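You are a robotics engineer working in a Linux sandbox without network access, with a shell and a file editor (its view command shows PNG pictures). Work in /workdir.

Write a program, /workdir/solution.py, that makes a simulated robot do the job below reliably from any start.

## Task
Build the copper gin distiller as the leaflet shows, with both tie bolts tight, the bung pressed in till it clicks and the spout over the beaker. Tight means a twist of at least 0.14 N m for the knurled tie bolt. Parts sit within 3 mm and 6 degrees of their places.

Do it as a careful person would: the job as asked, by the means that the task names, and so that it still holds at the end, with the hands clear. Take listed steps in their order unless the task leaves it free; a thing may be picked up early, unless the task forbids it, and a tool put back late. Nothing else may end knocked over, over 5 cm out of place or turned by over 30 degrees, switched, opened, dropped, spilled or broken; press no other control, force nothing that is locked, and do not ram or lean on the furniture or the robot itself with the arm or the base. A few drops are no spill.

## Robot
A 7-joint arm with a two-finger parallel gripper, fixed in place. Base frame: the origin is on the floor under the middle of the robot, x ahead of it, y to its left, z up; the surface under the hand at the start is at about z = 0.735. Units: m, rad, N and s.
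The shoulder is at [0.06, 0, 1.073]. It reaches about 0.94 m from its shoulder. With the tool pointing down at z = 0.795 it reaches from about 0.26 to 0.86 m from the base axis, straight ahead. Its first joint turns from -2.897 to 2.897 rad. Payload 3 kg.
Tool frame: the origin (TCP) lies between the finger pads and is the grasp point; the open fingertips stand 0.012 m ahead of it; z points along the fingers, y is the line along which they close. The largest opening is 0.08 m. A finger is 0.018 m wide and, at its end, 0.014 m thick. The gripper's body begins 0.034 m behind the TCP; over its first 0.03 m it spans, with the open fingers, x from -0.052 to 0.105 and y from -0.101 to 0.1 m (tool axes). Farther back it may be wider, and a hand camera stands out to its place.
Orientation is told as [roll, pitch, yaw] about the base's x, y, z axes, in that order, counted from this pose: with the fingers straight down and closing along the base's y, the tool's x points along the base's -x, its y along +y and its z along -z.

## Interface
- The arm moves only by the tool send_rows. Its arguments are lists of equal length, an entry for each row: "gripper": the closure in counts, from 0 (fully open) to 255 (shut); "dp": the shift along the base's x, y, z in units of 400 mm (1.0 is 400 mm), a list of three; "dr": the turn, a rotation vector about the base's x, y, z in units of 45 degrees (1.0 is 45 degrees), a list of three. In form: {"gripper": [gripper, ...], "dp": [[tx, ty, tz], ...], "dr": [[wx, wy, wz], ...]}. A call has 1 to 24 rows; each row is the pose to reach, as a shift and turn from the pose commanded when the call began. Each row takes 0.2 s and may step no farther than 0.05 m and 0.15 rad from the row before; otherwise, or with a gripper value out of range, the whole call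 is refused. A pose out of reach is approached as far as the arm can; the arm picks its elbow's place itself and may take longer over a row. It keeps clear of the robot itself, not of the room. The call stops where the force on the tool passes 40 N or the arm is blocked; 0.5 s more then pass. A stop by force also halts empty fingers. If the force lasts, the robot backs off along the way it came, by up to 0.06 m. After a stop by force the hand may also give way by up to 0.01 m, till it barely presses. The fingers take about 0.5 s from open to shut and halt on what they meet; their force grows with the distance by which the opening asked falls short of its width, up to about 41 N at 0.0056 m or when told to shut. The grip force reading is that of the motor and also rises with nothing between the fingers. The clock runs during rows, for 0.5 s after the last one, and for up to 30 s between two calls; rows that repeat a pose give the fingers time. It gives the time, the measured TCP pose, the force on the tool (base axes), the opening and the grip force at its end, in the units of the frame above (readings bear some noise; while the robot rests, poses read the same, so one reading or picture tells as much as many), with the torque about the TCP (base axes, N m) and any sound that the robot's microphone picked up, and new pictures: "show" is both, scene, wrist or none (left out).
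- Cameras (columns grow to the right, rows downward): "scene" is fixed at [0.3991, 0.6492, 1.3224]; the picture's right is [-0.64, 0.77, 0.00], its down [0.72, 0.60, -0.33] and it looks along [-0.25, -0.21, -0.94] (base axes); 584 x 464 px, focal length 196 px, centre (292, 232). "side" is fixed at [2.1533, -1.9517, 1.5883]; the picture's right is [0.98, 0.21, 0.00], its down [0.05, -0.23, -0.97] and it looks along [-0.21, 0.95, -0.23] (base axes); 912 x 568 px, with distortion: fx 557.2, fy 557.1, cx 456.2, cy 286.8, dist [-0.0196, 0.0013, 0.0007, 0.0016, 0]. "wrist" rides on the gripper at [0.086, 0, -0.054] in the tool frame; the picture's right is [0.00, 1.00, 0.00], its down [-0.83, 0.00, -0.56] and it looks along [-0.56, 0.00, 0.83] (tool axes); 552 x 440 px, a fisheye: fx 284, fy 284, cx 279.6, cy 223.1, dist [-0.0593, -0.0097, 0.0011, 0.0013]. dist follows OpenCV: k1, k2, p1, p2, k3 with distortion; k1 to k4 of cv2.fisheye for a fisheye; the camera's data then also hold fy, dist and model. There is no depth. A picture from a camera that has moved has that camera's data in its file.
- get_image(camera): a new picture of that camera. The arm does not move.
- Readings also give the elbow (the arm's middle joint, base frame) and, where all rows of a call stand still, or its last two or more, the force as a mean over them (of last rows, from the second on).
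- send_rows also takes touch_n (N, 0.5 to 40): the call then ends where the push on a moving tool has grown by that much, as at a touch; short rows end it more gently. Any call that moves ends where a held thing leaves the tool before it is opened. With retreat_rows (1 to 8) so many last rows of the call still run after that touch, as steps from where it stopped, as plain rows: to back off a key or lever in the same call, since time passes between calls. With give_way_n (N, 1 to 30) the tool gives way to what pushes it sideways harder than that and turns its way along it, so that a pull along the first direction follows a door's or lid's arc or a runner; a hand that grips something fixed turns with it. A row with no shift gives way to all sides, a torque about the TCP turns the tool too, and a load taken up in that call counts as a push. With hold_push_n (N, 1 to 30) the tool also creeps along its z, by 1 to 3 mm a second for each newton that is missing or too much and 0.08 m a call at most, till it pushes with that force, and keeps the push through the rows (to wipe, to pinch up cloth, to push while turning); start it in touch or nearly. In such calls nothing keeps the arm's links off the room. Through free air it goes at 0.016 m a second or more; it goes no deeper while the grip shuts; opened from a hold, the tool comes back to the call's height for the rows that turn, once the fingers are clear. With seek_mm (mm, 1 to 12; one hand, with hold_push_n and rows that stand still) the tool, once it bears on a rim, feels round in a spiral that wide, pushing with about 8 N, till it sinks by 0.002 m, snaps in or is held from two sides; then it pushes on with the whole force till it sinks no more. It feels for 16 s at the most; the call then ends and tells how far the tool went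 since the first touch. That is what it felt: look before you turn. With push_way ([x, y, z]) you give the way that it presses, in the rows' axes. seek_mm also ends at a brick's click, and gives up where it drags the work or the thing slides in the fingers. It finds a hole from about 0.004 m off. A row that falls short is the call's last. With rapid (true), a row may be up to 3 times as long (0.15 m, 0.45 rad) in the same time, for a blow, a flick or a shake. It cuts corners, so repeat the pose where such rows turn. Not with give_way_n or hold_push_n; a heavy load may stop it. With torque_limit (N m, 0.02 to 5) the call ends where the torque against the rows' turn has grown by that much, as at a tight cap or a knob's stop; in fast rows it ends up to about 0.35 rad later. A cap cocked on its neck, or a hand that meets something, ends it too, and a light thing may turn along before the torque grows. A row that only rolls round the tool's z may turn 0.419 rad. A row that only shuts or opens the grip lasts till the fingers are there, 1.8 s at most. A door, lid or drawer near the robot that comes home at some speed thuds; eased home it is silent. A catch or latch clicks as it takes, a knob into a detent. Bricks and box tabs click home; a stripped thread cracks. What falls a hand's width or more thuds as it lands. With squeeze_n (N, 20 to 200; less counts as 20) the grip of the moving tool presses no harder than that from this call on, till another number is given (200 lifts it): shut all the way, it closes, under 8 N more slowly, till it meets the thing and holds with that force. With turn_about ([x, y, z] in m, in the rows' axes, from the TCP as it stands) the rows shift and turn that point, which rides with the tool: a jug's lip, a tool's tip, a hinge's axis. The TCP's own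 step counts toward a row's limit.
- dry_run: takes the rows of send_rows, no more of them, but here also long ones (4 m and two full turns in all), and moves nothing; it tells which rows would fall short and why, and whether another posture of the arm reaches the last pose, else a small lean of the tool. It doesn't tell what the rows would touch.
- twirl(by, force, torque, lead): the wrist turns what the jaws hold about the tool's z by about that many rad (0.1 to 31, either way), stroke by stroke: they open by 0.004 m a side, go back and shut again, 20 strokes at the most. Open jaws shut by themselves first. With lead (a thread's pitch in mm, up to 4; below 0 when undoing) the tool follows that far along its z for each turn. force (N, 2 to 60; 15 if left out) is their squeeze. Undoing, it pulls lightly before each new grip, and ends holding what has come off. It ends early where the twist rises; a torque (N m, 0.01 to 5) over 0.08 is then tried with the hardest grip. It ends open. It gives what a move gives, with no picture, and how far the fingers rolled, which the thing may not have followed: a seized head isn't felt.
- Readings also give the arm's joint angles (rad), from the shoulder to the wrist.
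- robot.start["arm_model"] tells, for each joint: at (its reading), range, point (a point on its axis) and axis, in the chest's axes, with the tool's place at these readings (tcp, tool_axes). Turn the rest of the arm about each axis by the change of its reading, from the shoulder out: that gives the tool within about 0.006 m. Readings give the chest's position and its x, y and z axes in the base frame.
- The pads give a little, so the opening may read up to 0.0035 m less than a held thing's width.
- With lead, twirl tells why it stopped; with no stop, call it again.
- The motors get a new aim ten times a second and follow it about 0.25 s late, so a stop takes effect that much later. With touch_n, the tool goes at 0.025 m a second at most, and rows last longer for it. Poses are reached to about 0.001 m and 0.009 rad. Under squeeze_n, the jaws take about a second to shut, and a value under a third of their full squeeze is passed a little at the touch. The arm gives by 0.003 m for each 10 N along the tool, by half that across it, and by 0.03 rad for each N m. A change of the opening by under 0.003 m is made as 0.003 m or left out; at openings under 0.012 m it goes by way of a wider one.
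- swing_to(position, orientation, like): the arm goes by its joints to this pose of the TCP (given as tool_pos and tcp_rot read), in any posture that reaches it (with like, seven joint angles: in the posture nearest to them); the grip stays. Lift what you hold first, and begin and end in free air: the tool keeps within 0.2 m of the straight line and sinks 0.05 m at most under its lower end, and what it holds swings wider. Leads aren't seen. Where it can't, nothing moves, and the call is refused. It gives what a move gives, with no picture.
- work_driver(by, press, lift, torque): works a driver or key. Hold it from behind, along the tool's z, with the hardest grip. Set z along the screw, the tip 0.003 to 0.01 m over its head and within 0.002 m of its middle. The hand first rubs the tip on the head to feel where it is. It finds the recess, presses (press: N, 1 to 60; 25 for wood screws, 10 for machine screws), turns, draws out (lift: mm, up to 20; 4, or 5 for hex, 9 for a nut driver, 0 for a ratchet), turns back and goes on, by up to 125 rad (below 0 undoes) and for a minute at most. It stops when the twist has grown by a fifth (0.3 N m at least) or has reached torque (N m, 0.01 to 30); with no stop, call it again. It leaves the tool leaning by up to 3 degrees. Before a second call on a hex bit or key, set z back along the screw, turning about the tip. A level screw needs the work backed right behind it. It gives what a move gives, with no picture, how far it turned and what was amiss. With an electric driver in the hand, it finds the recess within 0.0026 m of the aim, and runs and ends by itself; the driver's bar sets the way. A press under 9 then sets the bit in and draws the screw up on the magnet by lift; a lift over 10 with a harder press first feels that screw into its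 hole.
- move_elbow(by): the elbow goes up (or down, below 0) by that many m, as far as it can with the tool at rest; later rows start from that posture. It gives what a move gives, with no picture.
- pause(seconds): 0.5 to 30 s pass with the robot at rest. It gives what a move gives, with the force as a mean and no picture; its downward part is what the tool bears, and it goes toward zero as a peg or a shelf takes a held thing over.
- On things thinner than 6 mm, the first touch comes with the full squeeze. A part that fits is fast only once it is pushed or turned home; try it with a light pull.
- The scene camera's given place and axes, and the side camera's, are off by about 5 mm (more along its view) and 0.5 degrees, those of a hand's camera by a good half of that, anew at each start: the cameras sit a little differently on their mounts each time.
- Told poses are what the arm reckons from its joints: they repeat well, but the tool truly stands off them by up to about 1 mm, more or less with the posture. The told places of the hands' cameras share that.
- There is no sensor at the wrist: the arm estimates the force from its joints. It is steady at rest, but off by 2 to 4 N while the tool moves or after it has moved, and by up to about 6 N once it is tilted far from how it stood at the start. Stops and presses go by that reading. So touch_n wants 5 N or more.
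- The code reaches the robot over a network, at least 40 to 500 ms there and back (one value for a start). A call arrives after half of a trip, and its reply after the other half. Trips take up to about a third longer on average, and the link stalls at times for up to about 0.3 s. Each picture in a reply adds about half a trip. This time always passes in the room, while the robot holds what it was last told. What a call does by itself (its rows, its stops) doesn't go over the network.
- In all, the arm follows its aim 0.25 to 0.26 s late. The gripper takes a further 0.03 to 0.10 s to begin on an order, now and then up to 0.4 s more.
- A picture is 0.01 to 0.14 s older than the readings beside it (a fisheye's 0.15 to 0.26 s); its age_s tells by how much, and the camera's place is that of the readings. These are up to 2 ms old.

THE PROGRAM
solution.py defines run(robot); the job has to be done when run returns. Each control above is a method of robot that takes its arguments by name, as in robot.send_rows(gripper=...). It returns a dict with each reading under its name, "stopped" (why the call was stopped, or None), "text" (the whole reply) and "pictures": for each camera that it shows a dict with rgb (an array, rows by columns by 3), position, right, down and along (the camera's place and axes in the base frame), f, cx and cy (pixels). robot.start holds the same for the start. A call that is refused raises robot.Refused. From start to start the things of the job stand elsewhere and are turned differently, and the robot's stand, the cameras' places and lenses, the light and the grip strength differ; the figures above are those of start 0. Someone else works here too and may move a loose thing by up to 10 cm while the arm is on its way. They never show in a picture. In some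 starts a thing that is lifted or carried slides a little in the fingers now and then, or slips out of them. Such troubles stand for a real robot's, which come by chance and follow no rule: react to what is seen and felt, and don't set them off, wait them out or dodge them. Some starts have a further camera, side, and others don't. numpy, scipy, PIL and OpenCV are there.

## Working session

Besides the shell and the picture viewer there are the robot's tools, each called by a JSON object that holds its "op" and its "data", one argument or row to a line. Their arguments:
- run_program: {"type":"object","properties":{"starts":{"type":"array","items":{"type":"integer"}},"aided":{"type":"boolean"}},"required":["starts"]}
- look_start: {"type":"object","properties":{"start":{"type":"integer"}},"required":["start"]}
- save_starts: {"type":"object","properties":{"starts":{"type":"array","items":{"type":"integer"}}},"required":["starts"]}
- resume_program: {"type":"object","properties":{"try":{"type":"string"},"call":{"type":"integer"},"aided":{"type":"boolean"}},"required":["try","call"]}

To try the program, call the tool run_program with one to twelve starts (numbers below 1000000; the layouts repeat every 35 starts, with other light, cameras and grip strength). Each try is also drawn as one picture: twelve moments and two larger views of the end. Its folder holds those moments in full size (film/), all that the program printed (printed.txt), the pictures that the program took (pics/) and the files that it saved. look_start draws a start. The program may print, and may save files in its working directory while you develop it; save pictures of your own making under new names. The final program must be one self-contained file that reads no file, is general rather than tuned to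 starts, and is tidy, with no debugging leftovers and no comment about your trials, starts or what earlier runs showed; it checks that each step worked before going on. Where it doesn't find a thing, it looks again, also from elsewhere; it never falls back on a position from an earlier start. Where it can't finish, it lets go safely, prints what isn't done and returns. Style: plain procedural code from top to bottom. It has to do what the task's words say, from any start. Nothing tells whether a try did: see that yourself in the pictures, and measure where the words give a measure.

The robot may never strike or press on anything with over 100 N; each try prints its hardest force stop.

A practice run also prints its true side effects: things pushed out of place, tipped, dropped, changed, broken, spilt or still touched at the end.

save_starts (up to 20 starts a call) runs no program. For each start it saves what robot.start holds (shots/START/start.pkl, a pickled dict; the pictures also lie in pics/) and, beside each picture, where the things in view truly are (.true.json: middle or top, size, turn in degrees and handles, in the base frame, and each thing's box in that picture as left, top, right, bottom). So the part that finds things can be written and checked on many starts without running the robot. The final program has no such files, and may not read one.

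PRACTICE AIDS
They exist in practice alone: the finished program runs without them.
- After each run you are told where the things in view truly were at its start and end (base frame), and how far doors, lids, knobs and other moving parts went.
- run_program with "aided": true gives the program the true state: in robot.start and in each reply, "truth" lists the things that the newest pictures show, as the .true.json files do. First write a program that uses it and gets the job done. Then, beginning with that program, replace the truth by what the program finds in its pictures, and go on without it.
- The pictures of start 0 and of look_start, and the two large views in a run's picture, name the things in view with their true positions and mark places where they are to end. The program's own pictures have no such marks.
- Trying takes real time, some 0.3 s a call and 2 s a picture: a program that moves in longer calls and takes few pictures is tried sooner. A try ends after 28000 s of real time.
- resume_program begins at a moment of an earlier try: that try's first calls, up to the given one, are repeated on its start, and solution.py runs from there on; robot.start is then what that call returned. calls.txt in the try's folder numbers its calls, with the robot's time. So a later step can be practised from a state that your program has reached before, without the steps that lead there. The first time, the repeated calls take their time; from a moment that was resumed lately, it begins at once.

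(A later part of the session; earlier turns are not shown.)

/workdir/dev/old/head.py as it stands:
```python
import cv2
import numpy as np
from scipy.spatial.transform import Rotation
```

```bash
cd /workdir/dev; ls -la; wc -l head.py v1_shapes.py v2_kit.py v3_vision.py v4_find.py m1_arm.py m2_plan.py m3_look.py m4_job.py m5_bolts.py dbg.py
```

```text
total 14556
drwxr-xr-x 3 agent agent    4096 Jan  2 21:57 .
drwxr-xr-x 7 agent agent    4096 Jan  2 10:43 ..
-rw-r--r-- 1 agent agent     178 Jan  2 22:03 a.txt
-rw-r--r-- 1 agent agent     144 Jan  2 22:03 b.txt
-rw-r--r-- 1 agent agent     350 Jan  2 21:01 build.py
-rw-r--r-- 1 agent agent    4010 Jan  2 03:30 cal.pkl
-rw-r--r-- 1 agent agent     980 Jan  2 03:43 cal_0.pkl
-rw-r--r-- 1 agent agent     980 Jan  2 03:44 cal_1.pkl
-rw-r--r-- 1 agent agent     980 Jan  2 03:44 cal_10.pkl
-rw-r--r-- 1 agent agent     980 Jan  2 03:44 cal_11.pkl
-rw-r--r-- 1 agent agent     980 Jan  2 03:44 cal_2.pkl
-rw-r--r-- 1 agent agent     980 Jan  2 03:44 cal_3.pkl
-rw-r--r-- 1 agent agent     980 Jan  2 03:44 cal_4.pkl
-rw-r--r-- 1 agent agent     980 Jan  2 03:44 cal_5.pkl
-rw-r--r-- 1 agent agent     980 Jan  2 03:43 cal_6.pkl
-rw-r--r-- 1 agent agent     980 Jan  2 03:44 cal_7.pkl
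-rw-r--r-- 1 agent agent     980 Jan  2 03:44 cal_8.pkl
-rw-r--r-- 1 agent agent     980 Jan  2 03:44 cal_9.pkl
-rw-r--r-- 1 agent agent    1812 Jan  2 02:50 cam.py
-rw-r--r-- 1 agent agent    4095 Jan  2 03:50 cand_0.pkl
-rw-r--r-- 1 agent agent    4095 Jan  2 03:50 cand_1.pkl
-rw-r--r-- 1 agent agent    4095 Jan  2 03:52 cand_10.pkl
-rw-r--r-- 1 agent agent    4095 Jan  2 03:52 cand_11.pkl
-rw-r--r-- 1 agent agent    4095 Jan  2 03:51 cand_2.pkl
-rw-r--r-- 1 agent agent    4095 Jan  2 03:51 cand_3.pkl
-rw-r--r-- 1 agent agent    4095 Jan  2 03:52 cand_4.pkl
-rw-r--r-- 1 agent agent    4095 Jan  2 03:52 cand_5.pkl
-rw-r--r-- 1 agent agent    4095 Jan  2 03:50 cand_6.pkl
-rw-r--r-- 1 agent agent    4095 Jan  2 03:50 cand_7.pkl
-rw-r--r-- 1 agent agent    4095 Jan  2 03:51 cand_8.pkl
-rw-r--r-- 1 agent agent    4095 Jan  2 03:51 cand_9.pkl
-rw-r--r-- 1 agent agent  432802 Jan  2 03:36 col.pkl
-rw-r--r-- 1 agent agent    1088 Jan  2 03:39 data.py
-rw-r--r-- 1 agent agent    3908 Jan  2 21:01 dbg.py
-rw-r--r-- 1 agent agent    1955 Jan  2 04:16 devtools.py
-rw-r--r-- 1 agent agent    1984 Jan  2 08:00 e1.py
-rw-r--r-- 1 agent agent     799 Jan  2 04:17 ed.py
-rw-r--r-- 1 agent agent     350 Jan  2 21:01 env.py
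-rw-r--r-- 1 agent agent     832 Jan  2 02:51 ex1.py
-rw-r--r-- 1 agent agent    1623 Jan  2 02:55 ex2.py
-rw-r--r-- 1 agent agent    2003 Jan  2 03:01 ex3.py
-rw-r--r-- 1 agent agent    2014 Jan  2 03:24 ex4.py
-rw-r--r-- 1 agent agent     278 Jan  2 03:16 fix4.pkl
-rw-r--r-- 1 agent agent     110 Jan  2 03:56 head.py
-rw-r--r-- 1 agent agent 2812179 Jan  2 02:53 l0.png
-rw-r--r-- 1 agent agent 2678542 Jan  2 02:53 l1.png
-rw-r--r-- 1 agent agent 2623813 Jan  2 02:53 l2.png
-rw-r--r-- 1 agent agent    1585 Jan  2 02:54 lay.py
-rw-r--r-- 1 agent agent     910 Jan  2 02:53 lf.py
-rwxr-xr-x 1 agent agent     402 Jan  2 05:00 lg.sh
-rw-r--r-- 1 agent agent    1658 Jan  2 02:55 lib0.py
-rw-r--r-- 1 agent agent    1820 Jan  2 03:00 lib1.py
-rw-r--r-- 1 agent agent 1968835 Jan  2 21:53 m1.png
-rw-r--r-- 1 agent agent    5216 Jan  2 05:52 m1_arm.py
-rw-r--r-- 1 agent agent 1354671 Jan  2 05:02 m2.png
-rw-r--r-- 1 agent agent   10598 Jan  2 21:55 m2_plan.py
-rw-r--r-- 1 agent agent 2666209 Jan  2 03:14 m3.png
-rw-r--r-- 1 agent agent    7875 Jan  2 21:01 m3_look.py
-rw-r--r-- 1 agent agent   10702 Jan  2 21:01 m4_job.py
-rw-r--r-- 1 agent agent    3485 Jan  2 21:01 m5_bolts.py
-rw-r--r-- 1 agent agent     506 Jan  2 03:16 m_base.py
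-rw-r--r-- 1 agent agent     701 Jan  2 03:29 m_cal.py
-rw-r--r-- 1 agent agent    2336 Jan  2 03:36 m_col.py
-rw-r--r-- 1 agent agent    1898 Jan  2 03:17 m_parts.py
-rw-r--r-- 1 agent agent    2976 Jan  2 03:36 m_rods.py
-rw-r--r-- 1 agent agent    3351 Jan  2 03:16 meas.py
-rw-r--r-- 1 agent agent    1057 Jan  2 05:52 mkres.py
-rw-r--r-- 1 agent agent     806 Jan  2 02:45 mont.py
drwxr-xr-x 2 agent agent    4096 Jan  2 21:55 old
-rw-r--r-- 1 agent agent    3985 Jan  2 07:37 refine.py
-rw-r--r-- 1 agent agent    6084 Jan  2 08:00 res.py
-rw-r--r-- 1 agent agent    1092 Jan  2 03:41 t_base.py
-rw-r--r-- 1 agent agent     821 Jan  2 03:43 t_cal.py
-rw-r--r-- 1 agent agent    1746 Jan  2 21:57 t_grip.py
-rw-r--r-- 1 agent agent    1781 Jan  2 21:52 t_hold.py
-rw-r--r-- 1 agent agent    1416 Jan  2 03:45 t_search.py
-rw-r--r-- 1 agent agent    1053 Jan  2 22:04 tmp.py
-rw-r--r-- 1 agent agent    5907 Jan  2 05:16 v1_shapes.py
-rw-r--r-- 1 agent agent    4026 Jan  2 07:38 v2_kit.py
-rw-r--r-- 1 agent agent   12816 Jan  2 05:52 v3_vision.py
-rw-r--r-- 1 agent agent    8139 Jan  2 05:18 v4_find.py
-rw-r--r-- 1 agent agent     156 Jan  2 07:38 x1.py
    5 head.py
  147 v1_shapes.py
   45 v2_kit.py
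  224 v3_vision.py
  157 v4_find.py
  104 m1_arm.py
  190 m2_plan.py
  158 m3_look.py
  211 m4_job.py
   76 m5_bolts.py
   54 dbg.py
 1371 total
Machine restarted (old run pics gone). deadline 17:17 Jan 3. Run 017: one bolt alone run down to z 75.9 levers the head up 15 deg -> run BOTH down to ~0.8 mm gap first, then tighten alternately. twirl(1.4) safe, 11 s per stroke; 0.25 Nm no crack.
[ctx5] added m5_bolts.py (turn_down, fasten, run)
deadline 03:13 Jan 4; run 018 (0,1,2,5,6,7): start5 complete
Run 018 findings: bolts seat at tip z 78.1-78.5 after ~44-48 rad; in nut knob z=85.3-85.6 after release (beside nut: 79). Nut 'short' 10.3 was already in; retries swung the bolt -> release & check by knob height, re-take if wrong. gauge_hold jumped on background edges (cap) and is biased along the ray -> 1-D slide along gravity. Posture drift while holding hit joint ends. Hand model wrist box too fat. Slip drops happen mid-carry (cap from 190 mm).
```

```bash
cd /workdir/dev; cat head.py v1_shapes.py v2_kit.py
```

```text
import cv2
import numpy as np
from scipy.spatial import cKDTree
from scipy.spatial.transform import Rotation


# ---------------------------------------------------------------- geometry

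UP = np.array([0.0, 0.0, 1.0])
DOWNWARD = np.diag([-1.0, 1.0, -1.0])


def unit(v):
    v = np.asarray(v, float)
    return v / (np.linalg.norm(v, axis=-1, keepdims=True) + 1e-12)


def ramp(x, low, high):
    return np.clip((x - low) / (high - low), 0, 1)


def wrap(angle):
    return (angle + np.pi) % (2 * np.pi) - np.pi


def turn(rotvec):
    return Rotation.from_rotvec(rotvec).as_matrix()


def turn_z(angle):
    return turn(np.multiply.outer(angle, UP))


def turn_between(a, b):
    axis = np.cross(unit(a), unit(b))
    if np.linalg.norm(axis) < 1e-9:
        axis = 1e-9 * np.cross(a, [1.0, 0.3, 0.2])
    return turn(unit(axis) * angle_between(a, b))


def angle_between(a, b):
    return np.arccos(np.clip((unit(a) * unit(b)).sum(-1), -1, 1))


def pose(position=(0, 0, 0), rotation=np.eye(3)):
    """One 4 x 4 pose, or an array of them."""
    T = np.zeros(np.broadcast_shapes(np.shape(position)[:-1], np.shape(rotation)[:-2]) + (4, 4))
    T[..., :3, :3], T[..., :3, 3], T[..., 3, 3] = rotation, position, 1
    return T


def inverse(T):
    return np.linalg.inv(T)


def carry(T, points):
    return np.asarray(points, float) @ T[:3, :3].T + T[:3, 3]


def shifted(T, shift):
    return pose(T[..., :3, 3] + shift, T[..., :3, :3])


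def heading(T):
    return float(np.arctan2(T[1, 0], T[0, 0]))


def lattice(*axes):
    return np.stack(np.meshgrid(*axes, indexing='ij'), -1).reshape(-1, len(axes))


def spread(rows, count):
    """So many rows, taken evenly from an array."""
    return rows[(np.arange(count) * 0.618034 % 1 * len(rows)).astype(int)]


# ---------------------------------------------------------------- the kit (sizes in mm)

COPPER, BRASS, RED, WHITE, PALE, DULL, ANY = range(7)


def make_shape(bodies=(), rods=(), sheets=(), clear=False):
    """A shape, in metres, from turned bodies (x, y, profile of (radius, height, colour)), rods (from, to, radius,
    colour) and sheets (corner, two sides, colour): its sharp rims, its round flanks, its skin and what it fills."""
    rims, flanks, lines, skin, solids, starts = [], [], [], [], [], []
    for x, y, profile in bodies:
        starts.append(len(skin))
        rz = np.array([p[:2] for p in profile], float)
        low = rz[:, 1].min()
        grid = np.zeros((int((rz[:, 1].max() - low) * 4) + 4, int(rz[:, 0].max() * 4) + 4), np.uint8)
        cv2.fillPoly(grid, [np.round((rz - [0, low]) * 4).astype(np.int32) + [0, 1]], 1)
        solids.append((x, y, low, cv2.erode(grid, np.ones((5, 5), np.uint8)) > 0))
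        for i, (r, z, colour) in enumerate(profile):
            dr, dz = rz[(i + 1) % len(rz)] - rz[i]
            before, after = unit(rz[i] - rz[i - 1]), unit([dr, dz])
            bend = np.arctan2(before[0] * after[1] - before[1] * after[0], before @ after)
            if r > 0 and (abs(bend) > 0.42 or colour != profile[i - 1][2]):
                for a in np.linspace(0, 2 * np.pi, int(24 + 1.8 * r), endpoint=False):
                    rims.append((x + r * np.cos(a), y + r * np.sin(a), z, -np.sin(a), np.cos(a), 0, 1 if bend > 0 else 0.4))
            count = max(1, round(np.hypot(dr, dz) / 3))
            for s in (np.arange(count) + 0.5) / count:
                radius = r + s * dr
                if dz > 0:
                    flanks.append((x, y, radius, z + s * dz, dr / dz))
                for a in np.linspace(0, 2 * np.pi, int(1.5 * radius), endpoint=False) + 7 * s:
                    skin.append((x + radius * np.cos(a), y + radius * np.sin(a), z + s * dz,
                                 after[1] * np.cos(a), after[1] * np.sin(a), -after[0], colour))
    for a, b, radius, colour in rods:
        starts.append(len(skin))
        a, b = np.array(a, float), np.array(b, float)
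        count = max(1, round(np.linalg.norm(b - a) / (3 if radius else 5)))
        side = unit(np.cross(b - a, [0.5, 0.6, 0.7]))
        normals = turn(np.outer(np.arange(6) * np.pi / 3, unit(b - a))) @ side
        for s in (np.arange(count) + 0.5) / count:
            lines.append((*(a + s * (b - a)), *unit(b - a), radius))
            skin += [(*(a + s * (b - a) + radius * n), *n, colour) for n in normals[:6 if radius else 1]]
    for corner, u, v, colour in sheets:
        starts.append(len(skin))
        shares = lattice(*[np.linspace(0, 1, int(np.linalg.norm(side) / 12) + 2) for side in (u, v)])
        skin += [(*p, *unit(np.cross(u, v)), colour) for p in corner + shares @ [u, v]]
    metric = [0.001] * 3 + [1] * 4
    rims, skin = np.reshape(rims, (-1, 7)) * metric, np.array(skin) * metric
    hull = np.vstack([skin[:, :3], rims[:, :3]])
    return dict(rims=rims, skin=skin, hull=hull, middle=(hull.min(0) + hull.max(0)) / 2, sketches={},
                pieces=[spread(piece, 150) for piece in np.split(skin[:, :3], starts[1:])],
                flanks=np.reshape(flanks, (-1, 5)) * [0.001, 0.001, 0.001, 0.001, 1],
                lines=np.reshape(lines, (-1, 7)) * [0.001, 0.001, 0.001, 1, 1, 1, 0.001], solids=solids, clear=clear, bodies=bodies)


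def turned(colour, *points, at=(0, 0)):
    return *at, [(*p, colour)[:3] for p in points]


def tube(at, outer, bore, low, high, colour=BRASS):
    return turned(colour, (bore, low), (outer, low), (outer, high), (bore, high), at=at)


def bent(points, radius, colour):
    return [(a, b, radius, colour) for a, b in zip(points, points[1:])]


def frame(x0, x1, y0, y1, z):
    return bent([(x0, y0, z), (x1, y0, z), (x1, y1, z), (x0, y1, z), (x0, y0, z)], 0, ANY)


def crate(width, depth, height, colour):
    x, y = width / 2, depth / 2
    walls = [((-x, -y, 0), (width, 0, 0)), ((x, -y, 0), (0, depth, 0)), ((-x, y, 0), (0, -depth, 0))]
    return make_shape(rods=frame(-x, x, -y, y, height), sheets=[(*wall, (0, 0, height), colour) for wall in walls]
                      + [((-x, -y, height), (width, 0, 0), (0, depth, 0), ANY)])


NUTS, WELL, PORT, POST, RING = [(0, -46), (0, 46)], (-39.8, -26.9), (-39.8, 26.9), (125, 0), (125, -52)
KNOB = [(11.25, 152, BRASS), (11.2, 166, BRASS), (9.4, 168, BRASS), (0, 168)]
SHAPES = dict(
    base=make_shape(
        [turned(COPPER, (0, 12), (60.5, 12), (65.4, 20.5), (65, 66.3), (58.1, 76.8), (24, 77.5, DULL), (0, 77.5)),
         tube((0, 0), 29, 24.4, 77.5, 88), tube(WELL, 7, 4, 77.5, 102), tube(PORT, 11.5, 7.3, 77.5, 91.5),
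         tube(RING, 25.2, 22.4, 12, 18), *[tube(nut, 8, 3.9, 77.5, 89.5) for nut in NUTS],
         turned(BRASS, (0, 12), (19.8, 12), (19.8, 13.6), (8.5, 20), (8.5, 80), (16.2, 86), (17, 110.5), (12.6, 110.2),
                (12.6, 89.2), (0, 89.2), at=POST)], frame(-75, 175, -80, 80, 12)),
    plate=make_shape([turned(COPPER, (0, 0), (22.5, 0), (22.5, 3.8), (28.8, 3.8), (29, 9), (23.6, 9.3), (21.3, 12.9), (6, 13),
                             (6.1, 22.2), (4.7, 23.7), (0, 23.7))]),
    cap=make_shape([turned(BRASS, (6.5, 0), (11, 0), (11, 11.6), (9.5, 14.1), (0, 15.5), (0, 11), (6.5, 11))]),
    glass=make_shape([turned(WHITE, (24.2, 0), (27.6, 0), (27.8, 2), (27.4, 2, ANY), (27.3, 26.2), (28.1, 26.4), (28, 28.2),
                             (23.7, 28.2, ANY))]),
    chamber=make_shape([turned(COPPER, (0, 0), (22.5, 0), (22.5, 4), (29, 4), (29, 40.1), (24.7, 40.1), (24.5, 8), (0, 8))]),
    basket=make_shape([turned(DULL, (0, 0), (22, 0), (22.2, 26), (20.2, 26), (20, 20), (0, 20))]),
    head=make_shape([turned(COPPER, (0, 0), (22.5, 0), (22.5, 4), (29, 4), (29, 10), (23.5, 10), (22.5, 17), (18, 25),
                            (10.5, 31, BRASS), (10.5, 44, BRASS), (7.3, 44, BRASS), (7, 31), (0, 31)),
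                     *[tube(nut, 10.5, 4.2, 4, 10, COPPER) for nut in NUTS]]),
    condenser=make_shape(
        [turned(COPPER, (0, 0, BRASS), (11.6, 0, BRASS), (11.6, 22), (19, 28), (19, 135, BRASS), (19, 140), (19, 151.2),
                (10.5, 159.5, BRASS), (10.5, 174, BRASS), (7.4, 174, BRASS), (7, 159.5), (0, 159.5))],
        bent([(0, -19, 41.5), (0, -47, 35.8), (0, -53, 27), (0, -53.5, 4)], 3.3, COPPER)
        + [((0, 19, z), (0, 34, z), 2.8, BRASS) for z in (67, 125.5)]),
    thermometer=make_shape([turned(ANY, (0, 0), (2.45, 0), (2.45, 25), (15, 26.2), (15, 36.2), (13.6, 37.2, PALE), (0, 37.2))]),
    beaker=make_shape([turned(DULL, (0, 0), (21, 0), (21, 55), (19, 55), (19, 3), (0, 3))], clear=True),
    bung=make_shape([turned(RED, (0, 0), (5, 0), (6.4, 3), (6.4, 11.7), (11.9, 11.7), (11.9, 23.7), (10.45, 25.7), (0, 25.7))]),
    bolt=make_shape([turned(ANY, (0, 0), (2.6, 0), (2.8, 152, BRASS), *KNOB)]),
    knob=make_shape([turned(BRASS, (0, 152), *KNOB)]),
    tip=make_shape([turned(DULL, (0, 0), (2.4, 0), (2.5, 12), (2.3, 14), (0, 22))]),
    pipe=make_shape(rods=bent([(-62.5, 0, 0), (-62.5, 0, 34), (-60.2, 0, 42.7), (-53.8, 0, 49.2), (-45, 0, 51.5), (45, 0, 51.5),
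                               (53.8, 0, 49.2), (60.2, 0, 42.7), (62.5, 0, 34), (62.5, 0, 0)], 5.9, COPPER)),
    holders=make_shape([tube((-60, -165), 15, 7, 0, 13.5, ANY), tube((320, -200), 10.5, 4, 0, 25, ANY),
                        tube((435, -40), 20, 12.5, 0, 21, ANY), *[tube((x, -125), 14, 7, 0, 14, ANY) for x in (242.5, 367.5)],
                        *[tube((x, 50), 11, 4, 0, 50, ANY) for x in (400, 460)],
                        *[turned(ANY, (0, 0), (16, 0), (16, 7), (0, 7), at=(-145, y)) for y in (35, -55, -145)]]),
    leaflet=make_shape(rods=bent([(-205, 0, 0), (205, 0, 0), (205, 148, 256), (-205, 148, 256), (-205, 0, 0)], 0, ANY),
                       sheets=[((-205, 0, 0), (410, 0, 0), (0, 148, 256), WHITE)]),
    bin=crate(228, 300, 100, DULL),
    box=crate(157, 149, 76, ANY))
TABLE, MAT, MAT_HEIGHT = 0.735, (-0.388, 0.488, -0.245, 0.082), 0.009
PADS, PAD_RADIUS, PAD_HEIGHT = [(-0.145, 0.035), (-0.145, -0.055), (-0.145, -0.145)], 0.016, 0.007
HOLDERS = dict(bolt=[(0.4, 0.05, 0), (0.46, 0.05, 0)], pipe=[(0.305, -0.125, 0)])
ROUND = ('plate', 'cap', 'glass', 'chamber', 'basket', 'thermometer', 'beaker', 'bung', 'bolt')
```

```bash
cd /workdir/dev; cat v3_vision.py v4_find.py
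```

```text
# ---------------------------------------------------------------- pictures

MOUNT = pose([0.0863, 0.0002, -0.0545], np.array([[0, 1, 0], [-0.827, 0, -0.5622], [-0.5622, 0, 0.827]]).T)
STATE = dict(lens=np.eye(4), balance=np.ones(3))


def to_pixels(view, c):
    """Pixels of points that are given in the camera's own axes."""
    radial = np.hypot(c[..., 0], c[..., 1]) + 1e-9
    angle = np.arctan2(radial, c[..., 2])
    k, a2 = view['dist'], angle * angle
    scale = angle * (1 + a2 * (k[0] + a2 * (k[1] + a2 * (k[2] + a2 * k[3])))) / radial
    return np.stack([view['cx'] + view['f'] * scale * c[..., 0], view['cy'] + view['fy'] * scale * c[..., 1]], -1)


def camera(view):
    return view['told'] @ STATE['lens']


def project(view, points):
    return to_pixels(view, carry(inverse(camera(view)), points))


def paint(mask, pixels, value, margin):
    corners = cv2.convexHull(np.round(pixels).astype(np.int32))
    cv2.fillConvexPoly(mask, corners, value)
    cv2.polylines(mask, [corners], True, value, 2 * margin)


def make_view(picture, gap):
    """A wrist picture with its edges, its materials and a mask: 2 for the room, 1 for the fingers, 0 for the rest."""
    axes = Rotation.from_matrix(np.array([picture['right'], picture['down'], picture['along']]).T).as_matrix()
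    view = {key: picture[key] for key in ('f', 'fy', 'cx', 'cy', 'dist')}
    rgb = cv2.GaussianBlur(np.asarray(picture['rgb'], np.float32), (0, 0), 0.6)
    gx, gy = cv2.Sobel(rgb, -1, 1, 0) / 8, cv2.Sobel(rgb, -1, 0, 1) / 8
    doubled = np.stack([(gx * gx - gy * gy).sum(-1), 2 * (gx * gy).sum(-1)], -1)
    size = np.linalg.norm(doubled, axis=-1) + 1e-6
    contrast = np.sqrt(size) / (rgb.mean(-1) + 25)
    crisp = np.maximum(0, contrast - 0.6 * cv2.GaussianBlur(contrast, (0, 0), 2.5) - 0.004)
    view.update(told=pose(picture['position'], axes), gap=gap, rgb=rgb, blurred={},
                edges=doubled * (crisp / (crisp + 0.015) / size)[..., None])
    mask = np.zeros(rgb.shape[:2], np.uint8)
    cv2.circle(mask[:-5, :-5], (round(view['cx']), round(view['cy'])), round(0.93 * view['f']), 2, -1)
    mask[:5], mask[:, :5] = 0, 0
    from_tool = inverse(MOUNT @ STATE['lens'])
    brink = to_pixels(view, np.array([[-1, y, 0.28] for y in np.linspace(-2, 2, 25)]) @ from_tool[:3, :3].T)
    cv2.fillPoly(mask, [np.vstack([brink, brink[::-1] + [0, 400]]).astype(np.int32)], 0)
    fingers = np.full_like(mask, 2)
    for side in (-1, 1):
        for y0, y1, z0, z1 in ((0, 0.0155, -0.009, 0.012), (0.008, 0.023, -0.02, -0.008), (0.009, 0.028, -0.04, -0.02)):
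            corners = lattice([-0.0105, 0.0105], side * (gap / 2 + np.array([y0, y1])), [z0, z1])
            paint(fingers, to_pixels(view, carry(from_tool, corners)), 1, 2)
    view.update(mask=np.minimum(mask, fingers), known=np.full(mask.shape, 9, np.float32))
    sort_colours(view)
    return view


def sort_colours(view):
    hue, saturation, value = cv2.split(cv2.cvtColor((view['rgb'] * STATE['balance']).astype(np.float32), cv2.COLOR_RGB2HSV))
    hue = (hue + 90) % 360 - 90
    vivid = ramp(saturation + 0.0009 * (value - 150), 0.48, 0.6) * ramp(value, 12, 30)
    glare = 0.6 * ramp(view['rgb'].max(-1), 225, 248)
    bright = np.maximum(ramp(value / (cv2.blur(value, (41, 41)) + 1), 1.0, 1.25), ramp(value, 170, 220))
    grey = ramp(saturation, 0.3, 0.15)
    view['colours'] = np.stack([np.maximum(vivid * ramp(hue, 6, 11) * ramp(hue, 34, 27), glare),
                                np.maximum(vivid * ramp(hue, 27, 35) * ramp(hue, 75, 60), glare),
                                vivid * ramp(hue, -25, -12) * ramp(hue, 12, 7),
                                bright * grey, (0.7 + 0.3 * bright) * grey, 1 - vivid, np.ones_like(hue)], -1).astype(np.float16)


def pixel_index(view, c):
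    """For points in the camera's axes: the flat index of each one's pixel, and the mask value that it needs to be seen."""
    rows, columns = view['mask'].shape
    uv = np.rint(to_pixels(view, c)).astype(np.int32)
    index = np.clip(uv[..., 1], 0, rows - 1) * columns + np.clip(uv[..., 0], 0, columns - 1)
    return index * (c[..., 2] > 0), 1 + (np.abs(c[..., 0]) > view['gap'] / 2 + 0.0005)


def in_sight(view, points):
    index, need = pixel_index(view, carry(inverse(camera(view)), points))
    return view['mask'].ravel()[index] >= need


def sample(image, uv):
    return cv2.remap(image, uv.astype(np.float32), None, cv2.INTER_LINEAR)


def inside(shape, points):
    """Which points, given in the shape's axes, lie within its turned bodies."""
    points, out = (1000 * points).astype(np.float32), np.zeros(points.shape[:-1], bool)
    for x, y, low, grid in shape['solids']:
        r = (np.hypot(points[..., 0] - x, points[..., 1] - y) * 4).astype(int)
        z = ((points[..., 2] - low) * 4 + 1).astype(int)
        out |= grid[np.clip(z, 0, len(grid) - 1), np.minimum(r, grid.shape[1] - 1)]
    return out


def hidden(shape, points, eye):
    """Which points the shape hides from the eye; both are given in the shape's axes."""
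    steps = np.cumsum(0.001 + 0.0002 * np.arange(32))
    return inside(shape, points[:, None] + unit(eye - points)[:, None] * steps[:, None]).any(1)


def outline(shape, eye):
    """The edges that a shape shows to an eye, as rows of point, direction and weight."""
    parts, line = [shape['rims']], shape['lines']
    x, y, r, z, slope = shape['flanks'].T
    cosine = (r + slope * (eye[2] - z)) / (np.hypot(eye[0] - x, eye[1] - y) + 1e-9)
    across = unit(np.cross(line[:, 3:6], eye - line[:, :3])) * line[:, 6:]
    for side in (-1, 1):
        a = np.arctan2(eye[1] - y, eye[0] - x) + side * np.arccos(np.clip(cosine, -1, 1))
        along = unit(np.stack([slope * np.cos(a), slope * np.sin(a), np.ones_like(a)], -1))
        parts.append(np.c_[x + r * np.cos(a), y + r * np.sin(a), z, along, np.ones_like(a)][np.abs(cosine) < 0.95])
        parts.append(np.c_[line[:, :3] + side * across, line[:, 3:6], np.where(line[:, 6] > 0, 1, 0.5)])
    edge = np.vstack(parts)
    edge[:, 6] *= np.linalg.norm(np.cross(edge[:, 3:6], unit(eye - edge[:, :3])), axis=1)
    return edge if shape['clear'] else edge[~hidden(shape, edge[:, :3], eye)]


def sketch(shape, key):
    """A few edge and skin points of a shape as seen from a rounded direction and distance."""
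    if key not in shape['sketches']:
        *way, far = np.unravel_index(key, (13, 13, 13, 16))
        eye = shape['middle'] + unit(np.array(way) - 6) * 0.05 * 1.5 ** far
        skin = shape['skin'][(unit(eye - shape['skin'][:, :3]) * shape['skin'][:, 3:6]).sum(1) > 0.3]
        skin = spread(skin[skin[:, 6] != ANY] if (skin[:, 6] != ANY).any() else shape['skin'], 90)
        skin = skin[np.argsort(hidden(shape, skin[:, :3], eye), kind='stable')[:24]]
        shape['sketches'][key] = np.vstack([skin, spread(outline(shape, eye), 232)]).astype(np.float32)
    return shape['sketches'][key]


def edge_field(view, blur):
    if blur not in view['blurred']:
        field = cv2.GaussianBlur(view['edges'], (0, 0), blur) * np.float32(1 + 0.45 * blur)
        field /= np.maximum(1, np.linalg.norm(field, axis=-1, keepdims=True))
        view['blurred'][blur] = field.reshape(-1, 2)
    return view['blurred'][blur]


def rate(kind, poses, views, slack=0.002, points=48, tint=0.85):
    """How well each pose of a part matches the views, 0 to 1, by its edges (within the slack) and its colours."""
    shape = SHAPES[kind]
    sums = np.zeros((5, len(poses)))
    for view in views:
        local = (inverse(camera(view)) @ poses)[:, :3].astype(np.float32)
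        centre = local[:, :, :3] @ shape['middle'] + local[:, :, 3]
        distance = np.linalg.norm(centre, axis=1)
        some = np.flatnonzero((centre[:, 2] > 0.55 * distance) & (distance < 0.5 + 3 * np.ptp(shape['hull'][:, 0])))
        if not len(some):
            continue
        blur = float(np.clip(1.5 ** np.round(np.log(slack * view['f'] / distance[some].min()) / np.log(1.5)), 0.45, 8))
        for part in np.array_split(some, len(some) // 2000 + 1):
            R, far = local[part, :, :3], distance[part]
            way = np.rint(-6 * (centre[part, None] @ R)[:, 0] / far[:, None]).astype(int) + 6
            keys, which = np.unique(np.ravel_multi_index((*way.T, np.rint(np.log(far / 0.05) / 0.405).astype(int)),
                                                         (13, 13, 13, 16), mode='clip'), return_inverse=True)
            rows = np.array([sketch(shape, key)[:24 + points] for key in keys])[which]
            c = rows[..., :3] @ R.transpose(0, 2, 1) + local[part, None, :, 3]
            index, need = pixel_index(view, c)
            seen = (view['mask'].ravel()[index] >= need) * (0.3 / far[:, None]) ** 1.5
            free = view['known'].ravel()[index] > c[..., 2]
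            seen *= 0.4 + 0.6 * free
            colour = view['colours'].reshape(-1, ANY + 1)[index[:, :24], rows[:, :24, 6].astype(int)] * free[:, :24]
            c, along = c[:, 24:], rows[:, 24:, 3:6] @ R.transpose(0, 2, 1)
            shrink = along[..., 2] / (far[:, None].astype(np.float32) + c[..., 2])
            tx, ty = along[..., 0] - shrink * c[..., 0], along[..., 1] - shrink * c[..., 1]
            field = edge_field(view, blur)[index[:, 24:]] * free[:, 24:, None]
            edge = (field[..., 0] * (ty * ty - tx * tx) - 2 * field[..., 1] * tx * ty) / (tx * tx + ty * ty + 1e-9)
            weight = seen[:, 24:] * rows[:, 24:, 6]
            sums[:4, part] += [(weight * edge).mean(1), weight.mean(1), (seen[:, :24] * colour).mean(1), seen[:, :24].mean(1)]
    return np.maximum(0, sums[0] / (sums[1] + 0.25)) * (1 - tint + tint * sums[2] / (sums[3] + 0.05))


def edge_misses(kind, T, view, reach, screens=()):
    """For the outline of a part at pose T: its points, how far the picture's edges lie beside them (pixels),
    how that changes as a point shifts, and weights. Screens are things that may hide it."""
    shape, eye = SHAPES[kind], camera(view)[:3, 3]
    edge = outline(shape, carry(inverse(T), eye))
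    points = carry(T, edge[:, :3])
    keep = in_sight(view, points)
    for other, place in screens:
        keep &= ~hidden(SHAPES[other], carry(inverse(place), points), carry(inverse(place), eye))
    points, edge = points[keep], edge[keep]
    if not len(points):
        return points, np.zeros(0), points, np.zeros(0)
    uv = project(view, points)
    rates = np.stack([(project(view, points + 1e-5 * axis) - uv) / 1e-5 for axis in np.eye(3)], -1)
    tangent = unit((rates @ (edge[:, 3:6] @ T[:3, :3].T)[..., None])[..., 0])
    normal = tangent[:, ::-1] * [1, -1]
    steps = np.arange(-reach - 1.5, reach + 1.51, 0.5)
    across = uv[:, None] + normal[:, None] * steps[:, None]
    colours = sum(sample(view['rgb'], across + k * tangent[:, None]) for k in (-1.2, 0, 1.2)) / 3
    rise, steps = np.linalg.norm(colours[:, 4:] - colours[:, :-4], axis=-1), steps[2:-2]
    contrast = rise / (colours[:, 2:-2].mean(-1) + 25)
    peak = (rise[:, 1:-1] >= rise[:, :-2]) & (rise[:, 1:-1] > rise[:, 2:])
    merit = peak * np.sqrt(contrast[:, 1:-1]) * np.exp(-0.5 * (steps[1:-1] / (0.7 * reach)) ** 2)
    k, n = merit.argmax(1) + 1, np.arange(len(uv))
    a, b, c = rise[n, k - 1], rise[n, k], rise[n, k + 1]
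    miss = steps[k] + 0.25 * np.clip((a - c) / np.minimum(a - 2 * b + c, -1e-6), -1, 1)
    weight = edge[:, 6] * (merit.max(1) > 0) * ramp(contrast[n, k], 0.03, 0.2) / (1 + (miss / (0.35 * reach)) ** 2) ** 2
    return points, miss, (normal[:, None] @ rates)[:, 0], weight


def fit(kind, T, views, freedom=(0.005, 0.005, 0.003, 0.2, 0.2, 0.2), reaches=(4, 3, 3, 2, 2, 2), screens=(), lens=False):
    """The pose near T whose outline lies best on the views' edges. Freedom is how far it may shift and turn
    (six sizes, or a matrix with such moves as its columns). With lens, the camera's seat on the hand is fitted too."""
    moves = np.diag(freedom) if np.ndim(freedom) == 1 else np.asarray(freedom)
    seat = np.array([0.004] * 3 + [0.006] * 3) * lens
    total = np.zeros(moves.shape[1] + 6)
    for reach in reaches:
        H, g, centre = np.eye(len(total)), -total, carry(T, SHAPES[kind]['middle'])
        for view in views:
            points, miss, rates, weight = edge_misses(kind, T, view, reach, screens)
            eye = camera(view)
            J = np.hstack([np.hstack([rates, np.cross(points - centre, rates)]) @ moves,
                           -seat * np.hstack([rates @ eye[:3, :3], np.cross(points - eye[:3, 3], rates) @ eye[:3, :3]])])
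            H, g = H + 0.4 * (J.T * weight) @ J, g + 0.4 * (J.T * weight) @ miss
        step = np.linalg.solve(H, g)
        total, change = total + step, moves @ step[:-6]
        T = pose(centre + change[:3], turn(change[3:])) @ shifted(T, -centre)
        STATE['lens'] = STATE['lens'] @ pose(seat[:3] * step[-6:-3], turn(seat[3:] * step[-3:]))
    return T


# ---------------------------------------------------------------- finding things

THINGS = []


def ground(points):
    """The height of the table, the mat or its pads under points."""
    x, y, _ = np.moveaxis(carry(inverse(STATE['mat']), points), -1, 0)
    level = np.where((x > MAT[0]) & (x < MAT[1]) & (y > MAT[2]) & (y < MAT[3]), 0.0, -MAT_HEIGHT)
    for px, py in PADS:
        level[np.hypot(x - px, y - py) < PAD_RADIUS] = PAD_HEIGHT
    return STATE['mat'][2, 3] + level


def resting(kind, spots, rotations):
    """Poses of a part in each rotation, with its middle over each spot and its lowest point as high as the spot."""
    shape = SHAPES[kind]
    shifts = -rotations @ shape['middle']
    shifts[:, 2] = -(rotations[:, 2] @ shape['hull'].T).min(1)
    return pose(spots[:, None] + shifts, rotations).reshape(-1, 4, 4)


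def middle(kind, T):
    return T[..., :3, :3] @ SHAPES[kind]['middle'] + T[..., :3, 3]


def peaks(kind, poses, scores, count, apart=0.015):
    """The best few poses that lie apart from each other."""
    places, scores, best = middle(kind, poses)[:, :2], scores.copy(), []
    while len(best) < count and scores.max() > 0.01:
        best.append(poses[scores.argmax()])
        scores[np.linalg.norm(places - places[scores.argmax()], axis=1) < apart] = 0
    return best


def judge(kind, T, views, tint=0.85):
    return float(rate(kind, T[None], views, 0.0005, 232, tint)[0])


def cover(view, things):
    """Note how far off the view shows known things, so that a search skips what is not well in front of them."""
    view['known'][:] = 9
    pieces = [carry(inverse(camera(view)) @ thing['T'], piece) for thing in things for piece in SHAPES[thing['kind']]['pieces']]
    pieces = [c[c[:, 2] > 0.3 * np.linalg.norm(c, axis=1)] for c in pieces]
    for distance, c in sorted([(c[:, 2].min(), c) for c in pieces if len(c)], key=lambda entry: -entry[0]):
        paint(view['known'], to_pixels(view, c), float(distance) - 0.04, 2)


def find_base(views, level):
    """The still's base, from pictures taken high over the table, and how well it matches."""
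    spots = lattice(np.arange(-0.3, 0.95, 0.008), np.arange(-0.9, 0.9, 0.008), [level])
    spots = spots[np.abs(np.hypot(spots[:, 0], spots[:, 1]) - 0.6) < 0.32]
    found = []
    for T in peaks('base', pose(spots), rate('base', pose(spots), views, 0.005), 4, 0.05):
        near = T[:3, 3] + lattice(*[np.arange(-0.012, 0.013, 0.004)] * 2, [0])
        poses = pose(near[:, None], turn_z(np.radians(np.arange(0, 360, 5)))).reshape(-1, 4, 4)
        T = fit('base', poses[rate('base', poses, views, 0.003, 120).argmax()], views, (0.01, 0.01, 0.005, 0, 0, 0.1))
        found.append((judge('base', T, views), T))
    return max(found, key=lambda entry: entry[0], default=(0, None))


def calibrate(T, views):
    """Fit the base and the camera's true seat on the hand to close pictures from all round."""
    rows, offsets = [np.diag([0.02] * 3 + [0.1] * 3)], [np.zeros(6)]
    for view in views:
        steps = lattice(*[np.arange(-0.012, 0.0121, 0.0015)] * 2, [-0.006, 0, 0.006]) @ camera(view)[:3, :3].T
        seen = shifted(T, steps)[rate('base', shifted(T, steps), [view], 0.001, 200).argmax()]
        seen = fit('base', seen, [view], (0.005, 0.005, 0.005, 0, 0, 0.05))
        rows.append(np.hstack([np.eye(3), -camera(view)[:3, :3]]))
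        offsets.append(seen[:3, 3] - T[:3, 3])
    change = np.linalg.lstsq(np.vstack(rows), np.concatenate(offsets), rcond=None)[0]
    STATE['lens'] = STATE['lens'] @ pose(change[3:])
    return fit('base', shifted(T, change[:3]), views, (0.01, 0.01, 0.01, 0, 0, 0.05), (4, 4, 3, 3, 2, 2, 2, 2), lens=True)


def balance_white(views):
    spots = carry(STATE['mat'], lattice(np.linspace(*MAT[:2], 40), np.linspace(MAT[2], -0.09, 10), [0]))
    grey = np.median(np.vstack([sample(view['rgb'], project(view, spots)[None])[0][in_sight(view, spots)] for view in views]), 0)
    STATE['balance'] = grey.mean() / grey
    for view in views:
        sort_colours(view)


def find_scenery(kind, views, angles):
    """Something large that stands on the table round the mat, or None."""
    B = STATE['mat']
    spots = lattice(np.arange(-0.75, 0.7, 0.01), np.arange(-0.3, 0.45, 0.01), [-MAT_HEIGHT])
    spots = spots[(spots[:, 0] < MAT[0]) | (spots[:, 0] > MAT[1]) | (spots[:, 1] > MAT[3])]
    poses = B @ pose(spots[:, None], turn_z(np.array(angles))).reshape(-1, 4, 4)
    found = [fit(kind, T, views, (0.01, 0.01, 0, 0, 0, 0.1), (8, 6, 4, 3, 2))
             for T in peaks(kind, poses, rate(kind, poses, views, 0.006), 4)]
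    return max([(judge(kind, T, views), T) for T in found], key=lambda entry: entry[0], default=(0, None))


def tilts(*angles):
    """No tilt, and tilts by each angle (degrees) toward all sides."""
    ways = [turn_z(np.arange(count) * 2 * np.pi / count)[:, :, 0] for count in [max(6, angle // 2) for angle in angles]]
    return turn(np.vstack([np.zeros(3)] + [np.radians(angle) * way for angle, way in zip(angles, ways)]))


def freedom_of(kind, T, shift=0.005, tilt=0.15):
    """The moves that a fit may make: round parts are not turned about their axis, and a standing bolt pivots in its tube."""
    moves = np.zeros((6, 6))
    moves[:3, :3], moves[3:, 3:] = shift * np.eye(3), tilt * T[:3, :3] * [1, 1, kind not in ROUND]
    if kind == 'bolt' and T[2, 2] > 0.99:
        moves = moves * [0.1, 0.1, 0.3, 0.15, 0.15, 0]
        moves[:3, 3:] = np.cross(moves[3:, 3:].T, 0.06 * T[:3, 2]).T
    return moves


def nearest(views, point):
    return sorted([view for view in views if in_sight(view, point[None])[0]],
                  key=lambda view: np.linalg.norm(camera(view)[:3, 3] - point))[:5]


def home_in(kind, T, views, span=0.008):
    """The best match of a part near a rough pose, and its score."""
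    centre = middle(kind, T)
    views = nearest(views, centre)
    steps = np.arange(-span, span + 1e-6, 0.002)
    if kind not in ROUND:
        spins = T[:3, :3] @ turn_z(np.radians(np.arange(0, 360, 8)))
        axis = pose(T[:3, 3] + lattice(steps[::2], steps[::2], [0])[:, None], spins).reshape(-1, 4, 4)
        T = axis[rate(kind, axis, views, 0.002, 160).argmax()]
        centre = middle(kind, T)
    spots = lattice(centre[0] + steps[::2], centre[1] + steps[::2], STATE['mat'][2, 3] + np.array([-MAT_HEIGHT, 0, PAD_HEIGHT]))
    poses = resting(kind, spots, tilts(*(2, 4) if np.ptp(SHAPES[kind]['hull'][:, 2]) > 0.1 else (12, 24)) @ T[:3, :3])
    scores = rate(kind, poses, views)
    poses = shifted(poses[np.argsort(-scores)[:12], None], lattice(*[[-0.0015, 0, 0.0015]] * 3)).reshape(-1, 4, 4)
    T = poses[rate(kind, poses, views, 0.001, 120).argmax()]
    T = fit(kind, T, views, freedom_of(kind, T), (3, 2, 2, 2))
    return judge(kind, T, views), T


def search(kind, views, rotations, count):
    """The likeliest places of a part anywhere on the table, best first, as (score, pose)."""
    step = 0.003 if np.ptp(SHAPES[kind]['hull'][:, 0]) < 0.035 else 0.005
    spots = carry(STATE['mat'], lattice(np.arange(-0.49, 0.57, step), np.arange(-0.285, 0.2, step), [0]))
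    spots[:, 2] = ground(spots)
    poses = resting(kind, spots, rotations)
    rough = peaks(kind, poses, rate(kind, poses, views, 0.0025, 36), count)
    return sorted([home_in(kind, T, views) for T in rough], key=lambda entry: -entry[0])


def refit(kind, T, views, moves, screens=(), tries=3):
    """The best match of a part within about three times the moves from pose T, and its score by edges alone."""
    centre = middle(kind, T)
    draws = np.random.default_rng(0).normal(size=(2500, moves.shape[1])) * np.linspace(0, 1.8, 2500)[:, None] ** 0.5
    changes = draws @ moves.T
    poses = pose(centre + changes[:, :3], turn(changes[:, 3:])) @ shifted(T, -centre)
    scores = rate(kind, poses, views, 0.0012, 100, 0) - 0.002 * (draws ** 2).sum(1)
    found = []
    for k, start in enumerate([T, *poses[np.argsort(-scores)[:3 * tries:3]]]):
        start = fit(kind, start, views, moves * 0.5, (4, 3, 2, 2, 2), screens)
        found.append((judge(kind, start, views, 0) * (1 if k else 1.04), start))
    return max(found, key=lambda entry: entry[0])
```

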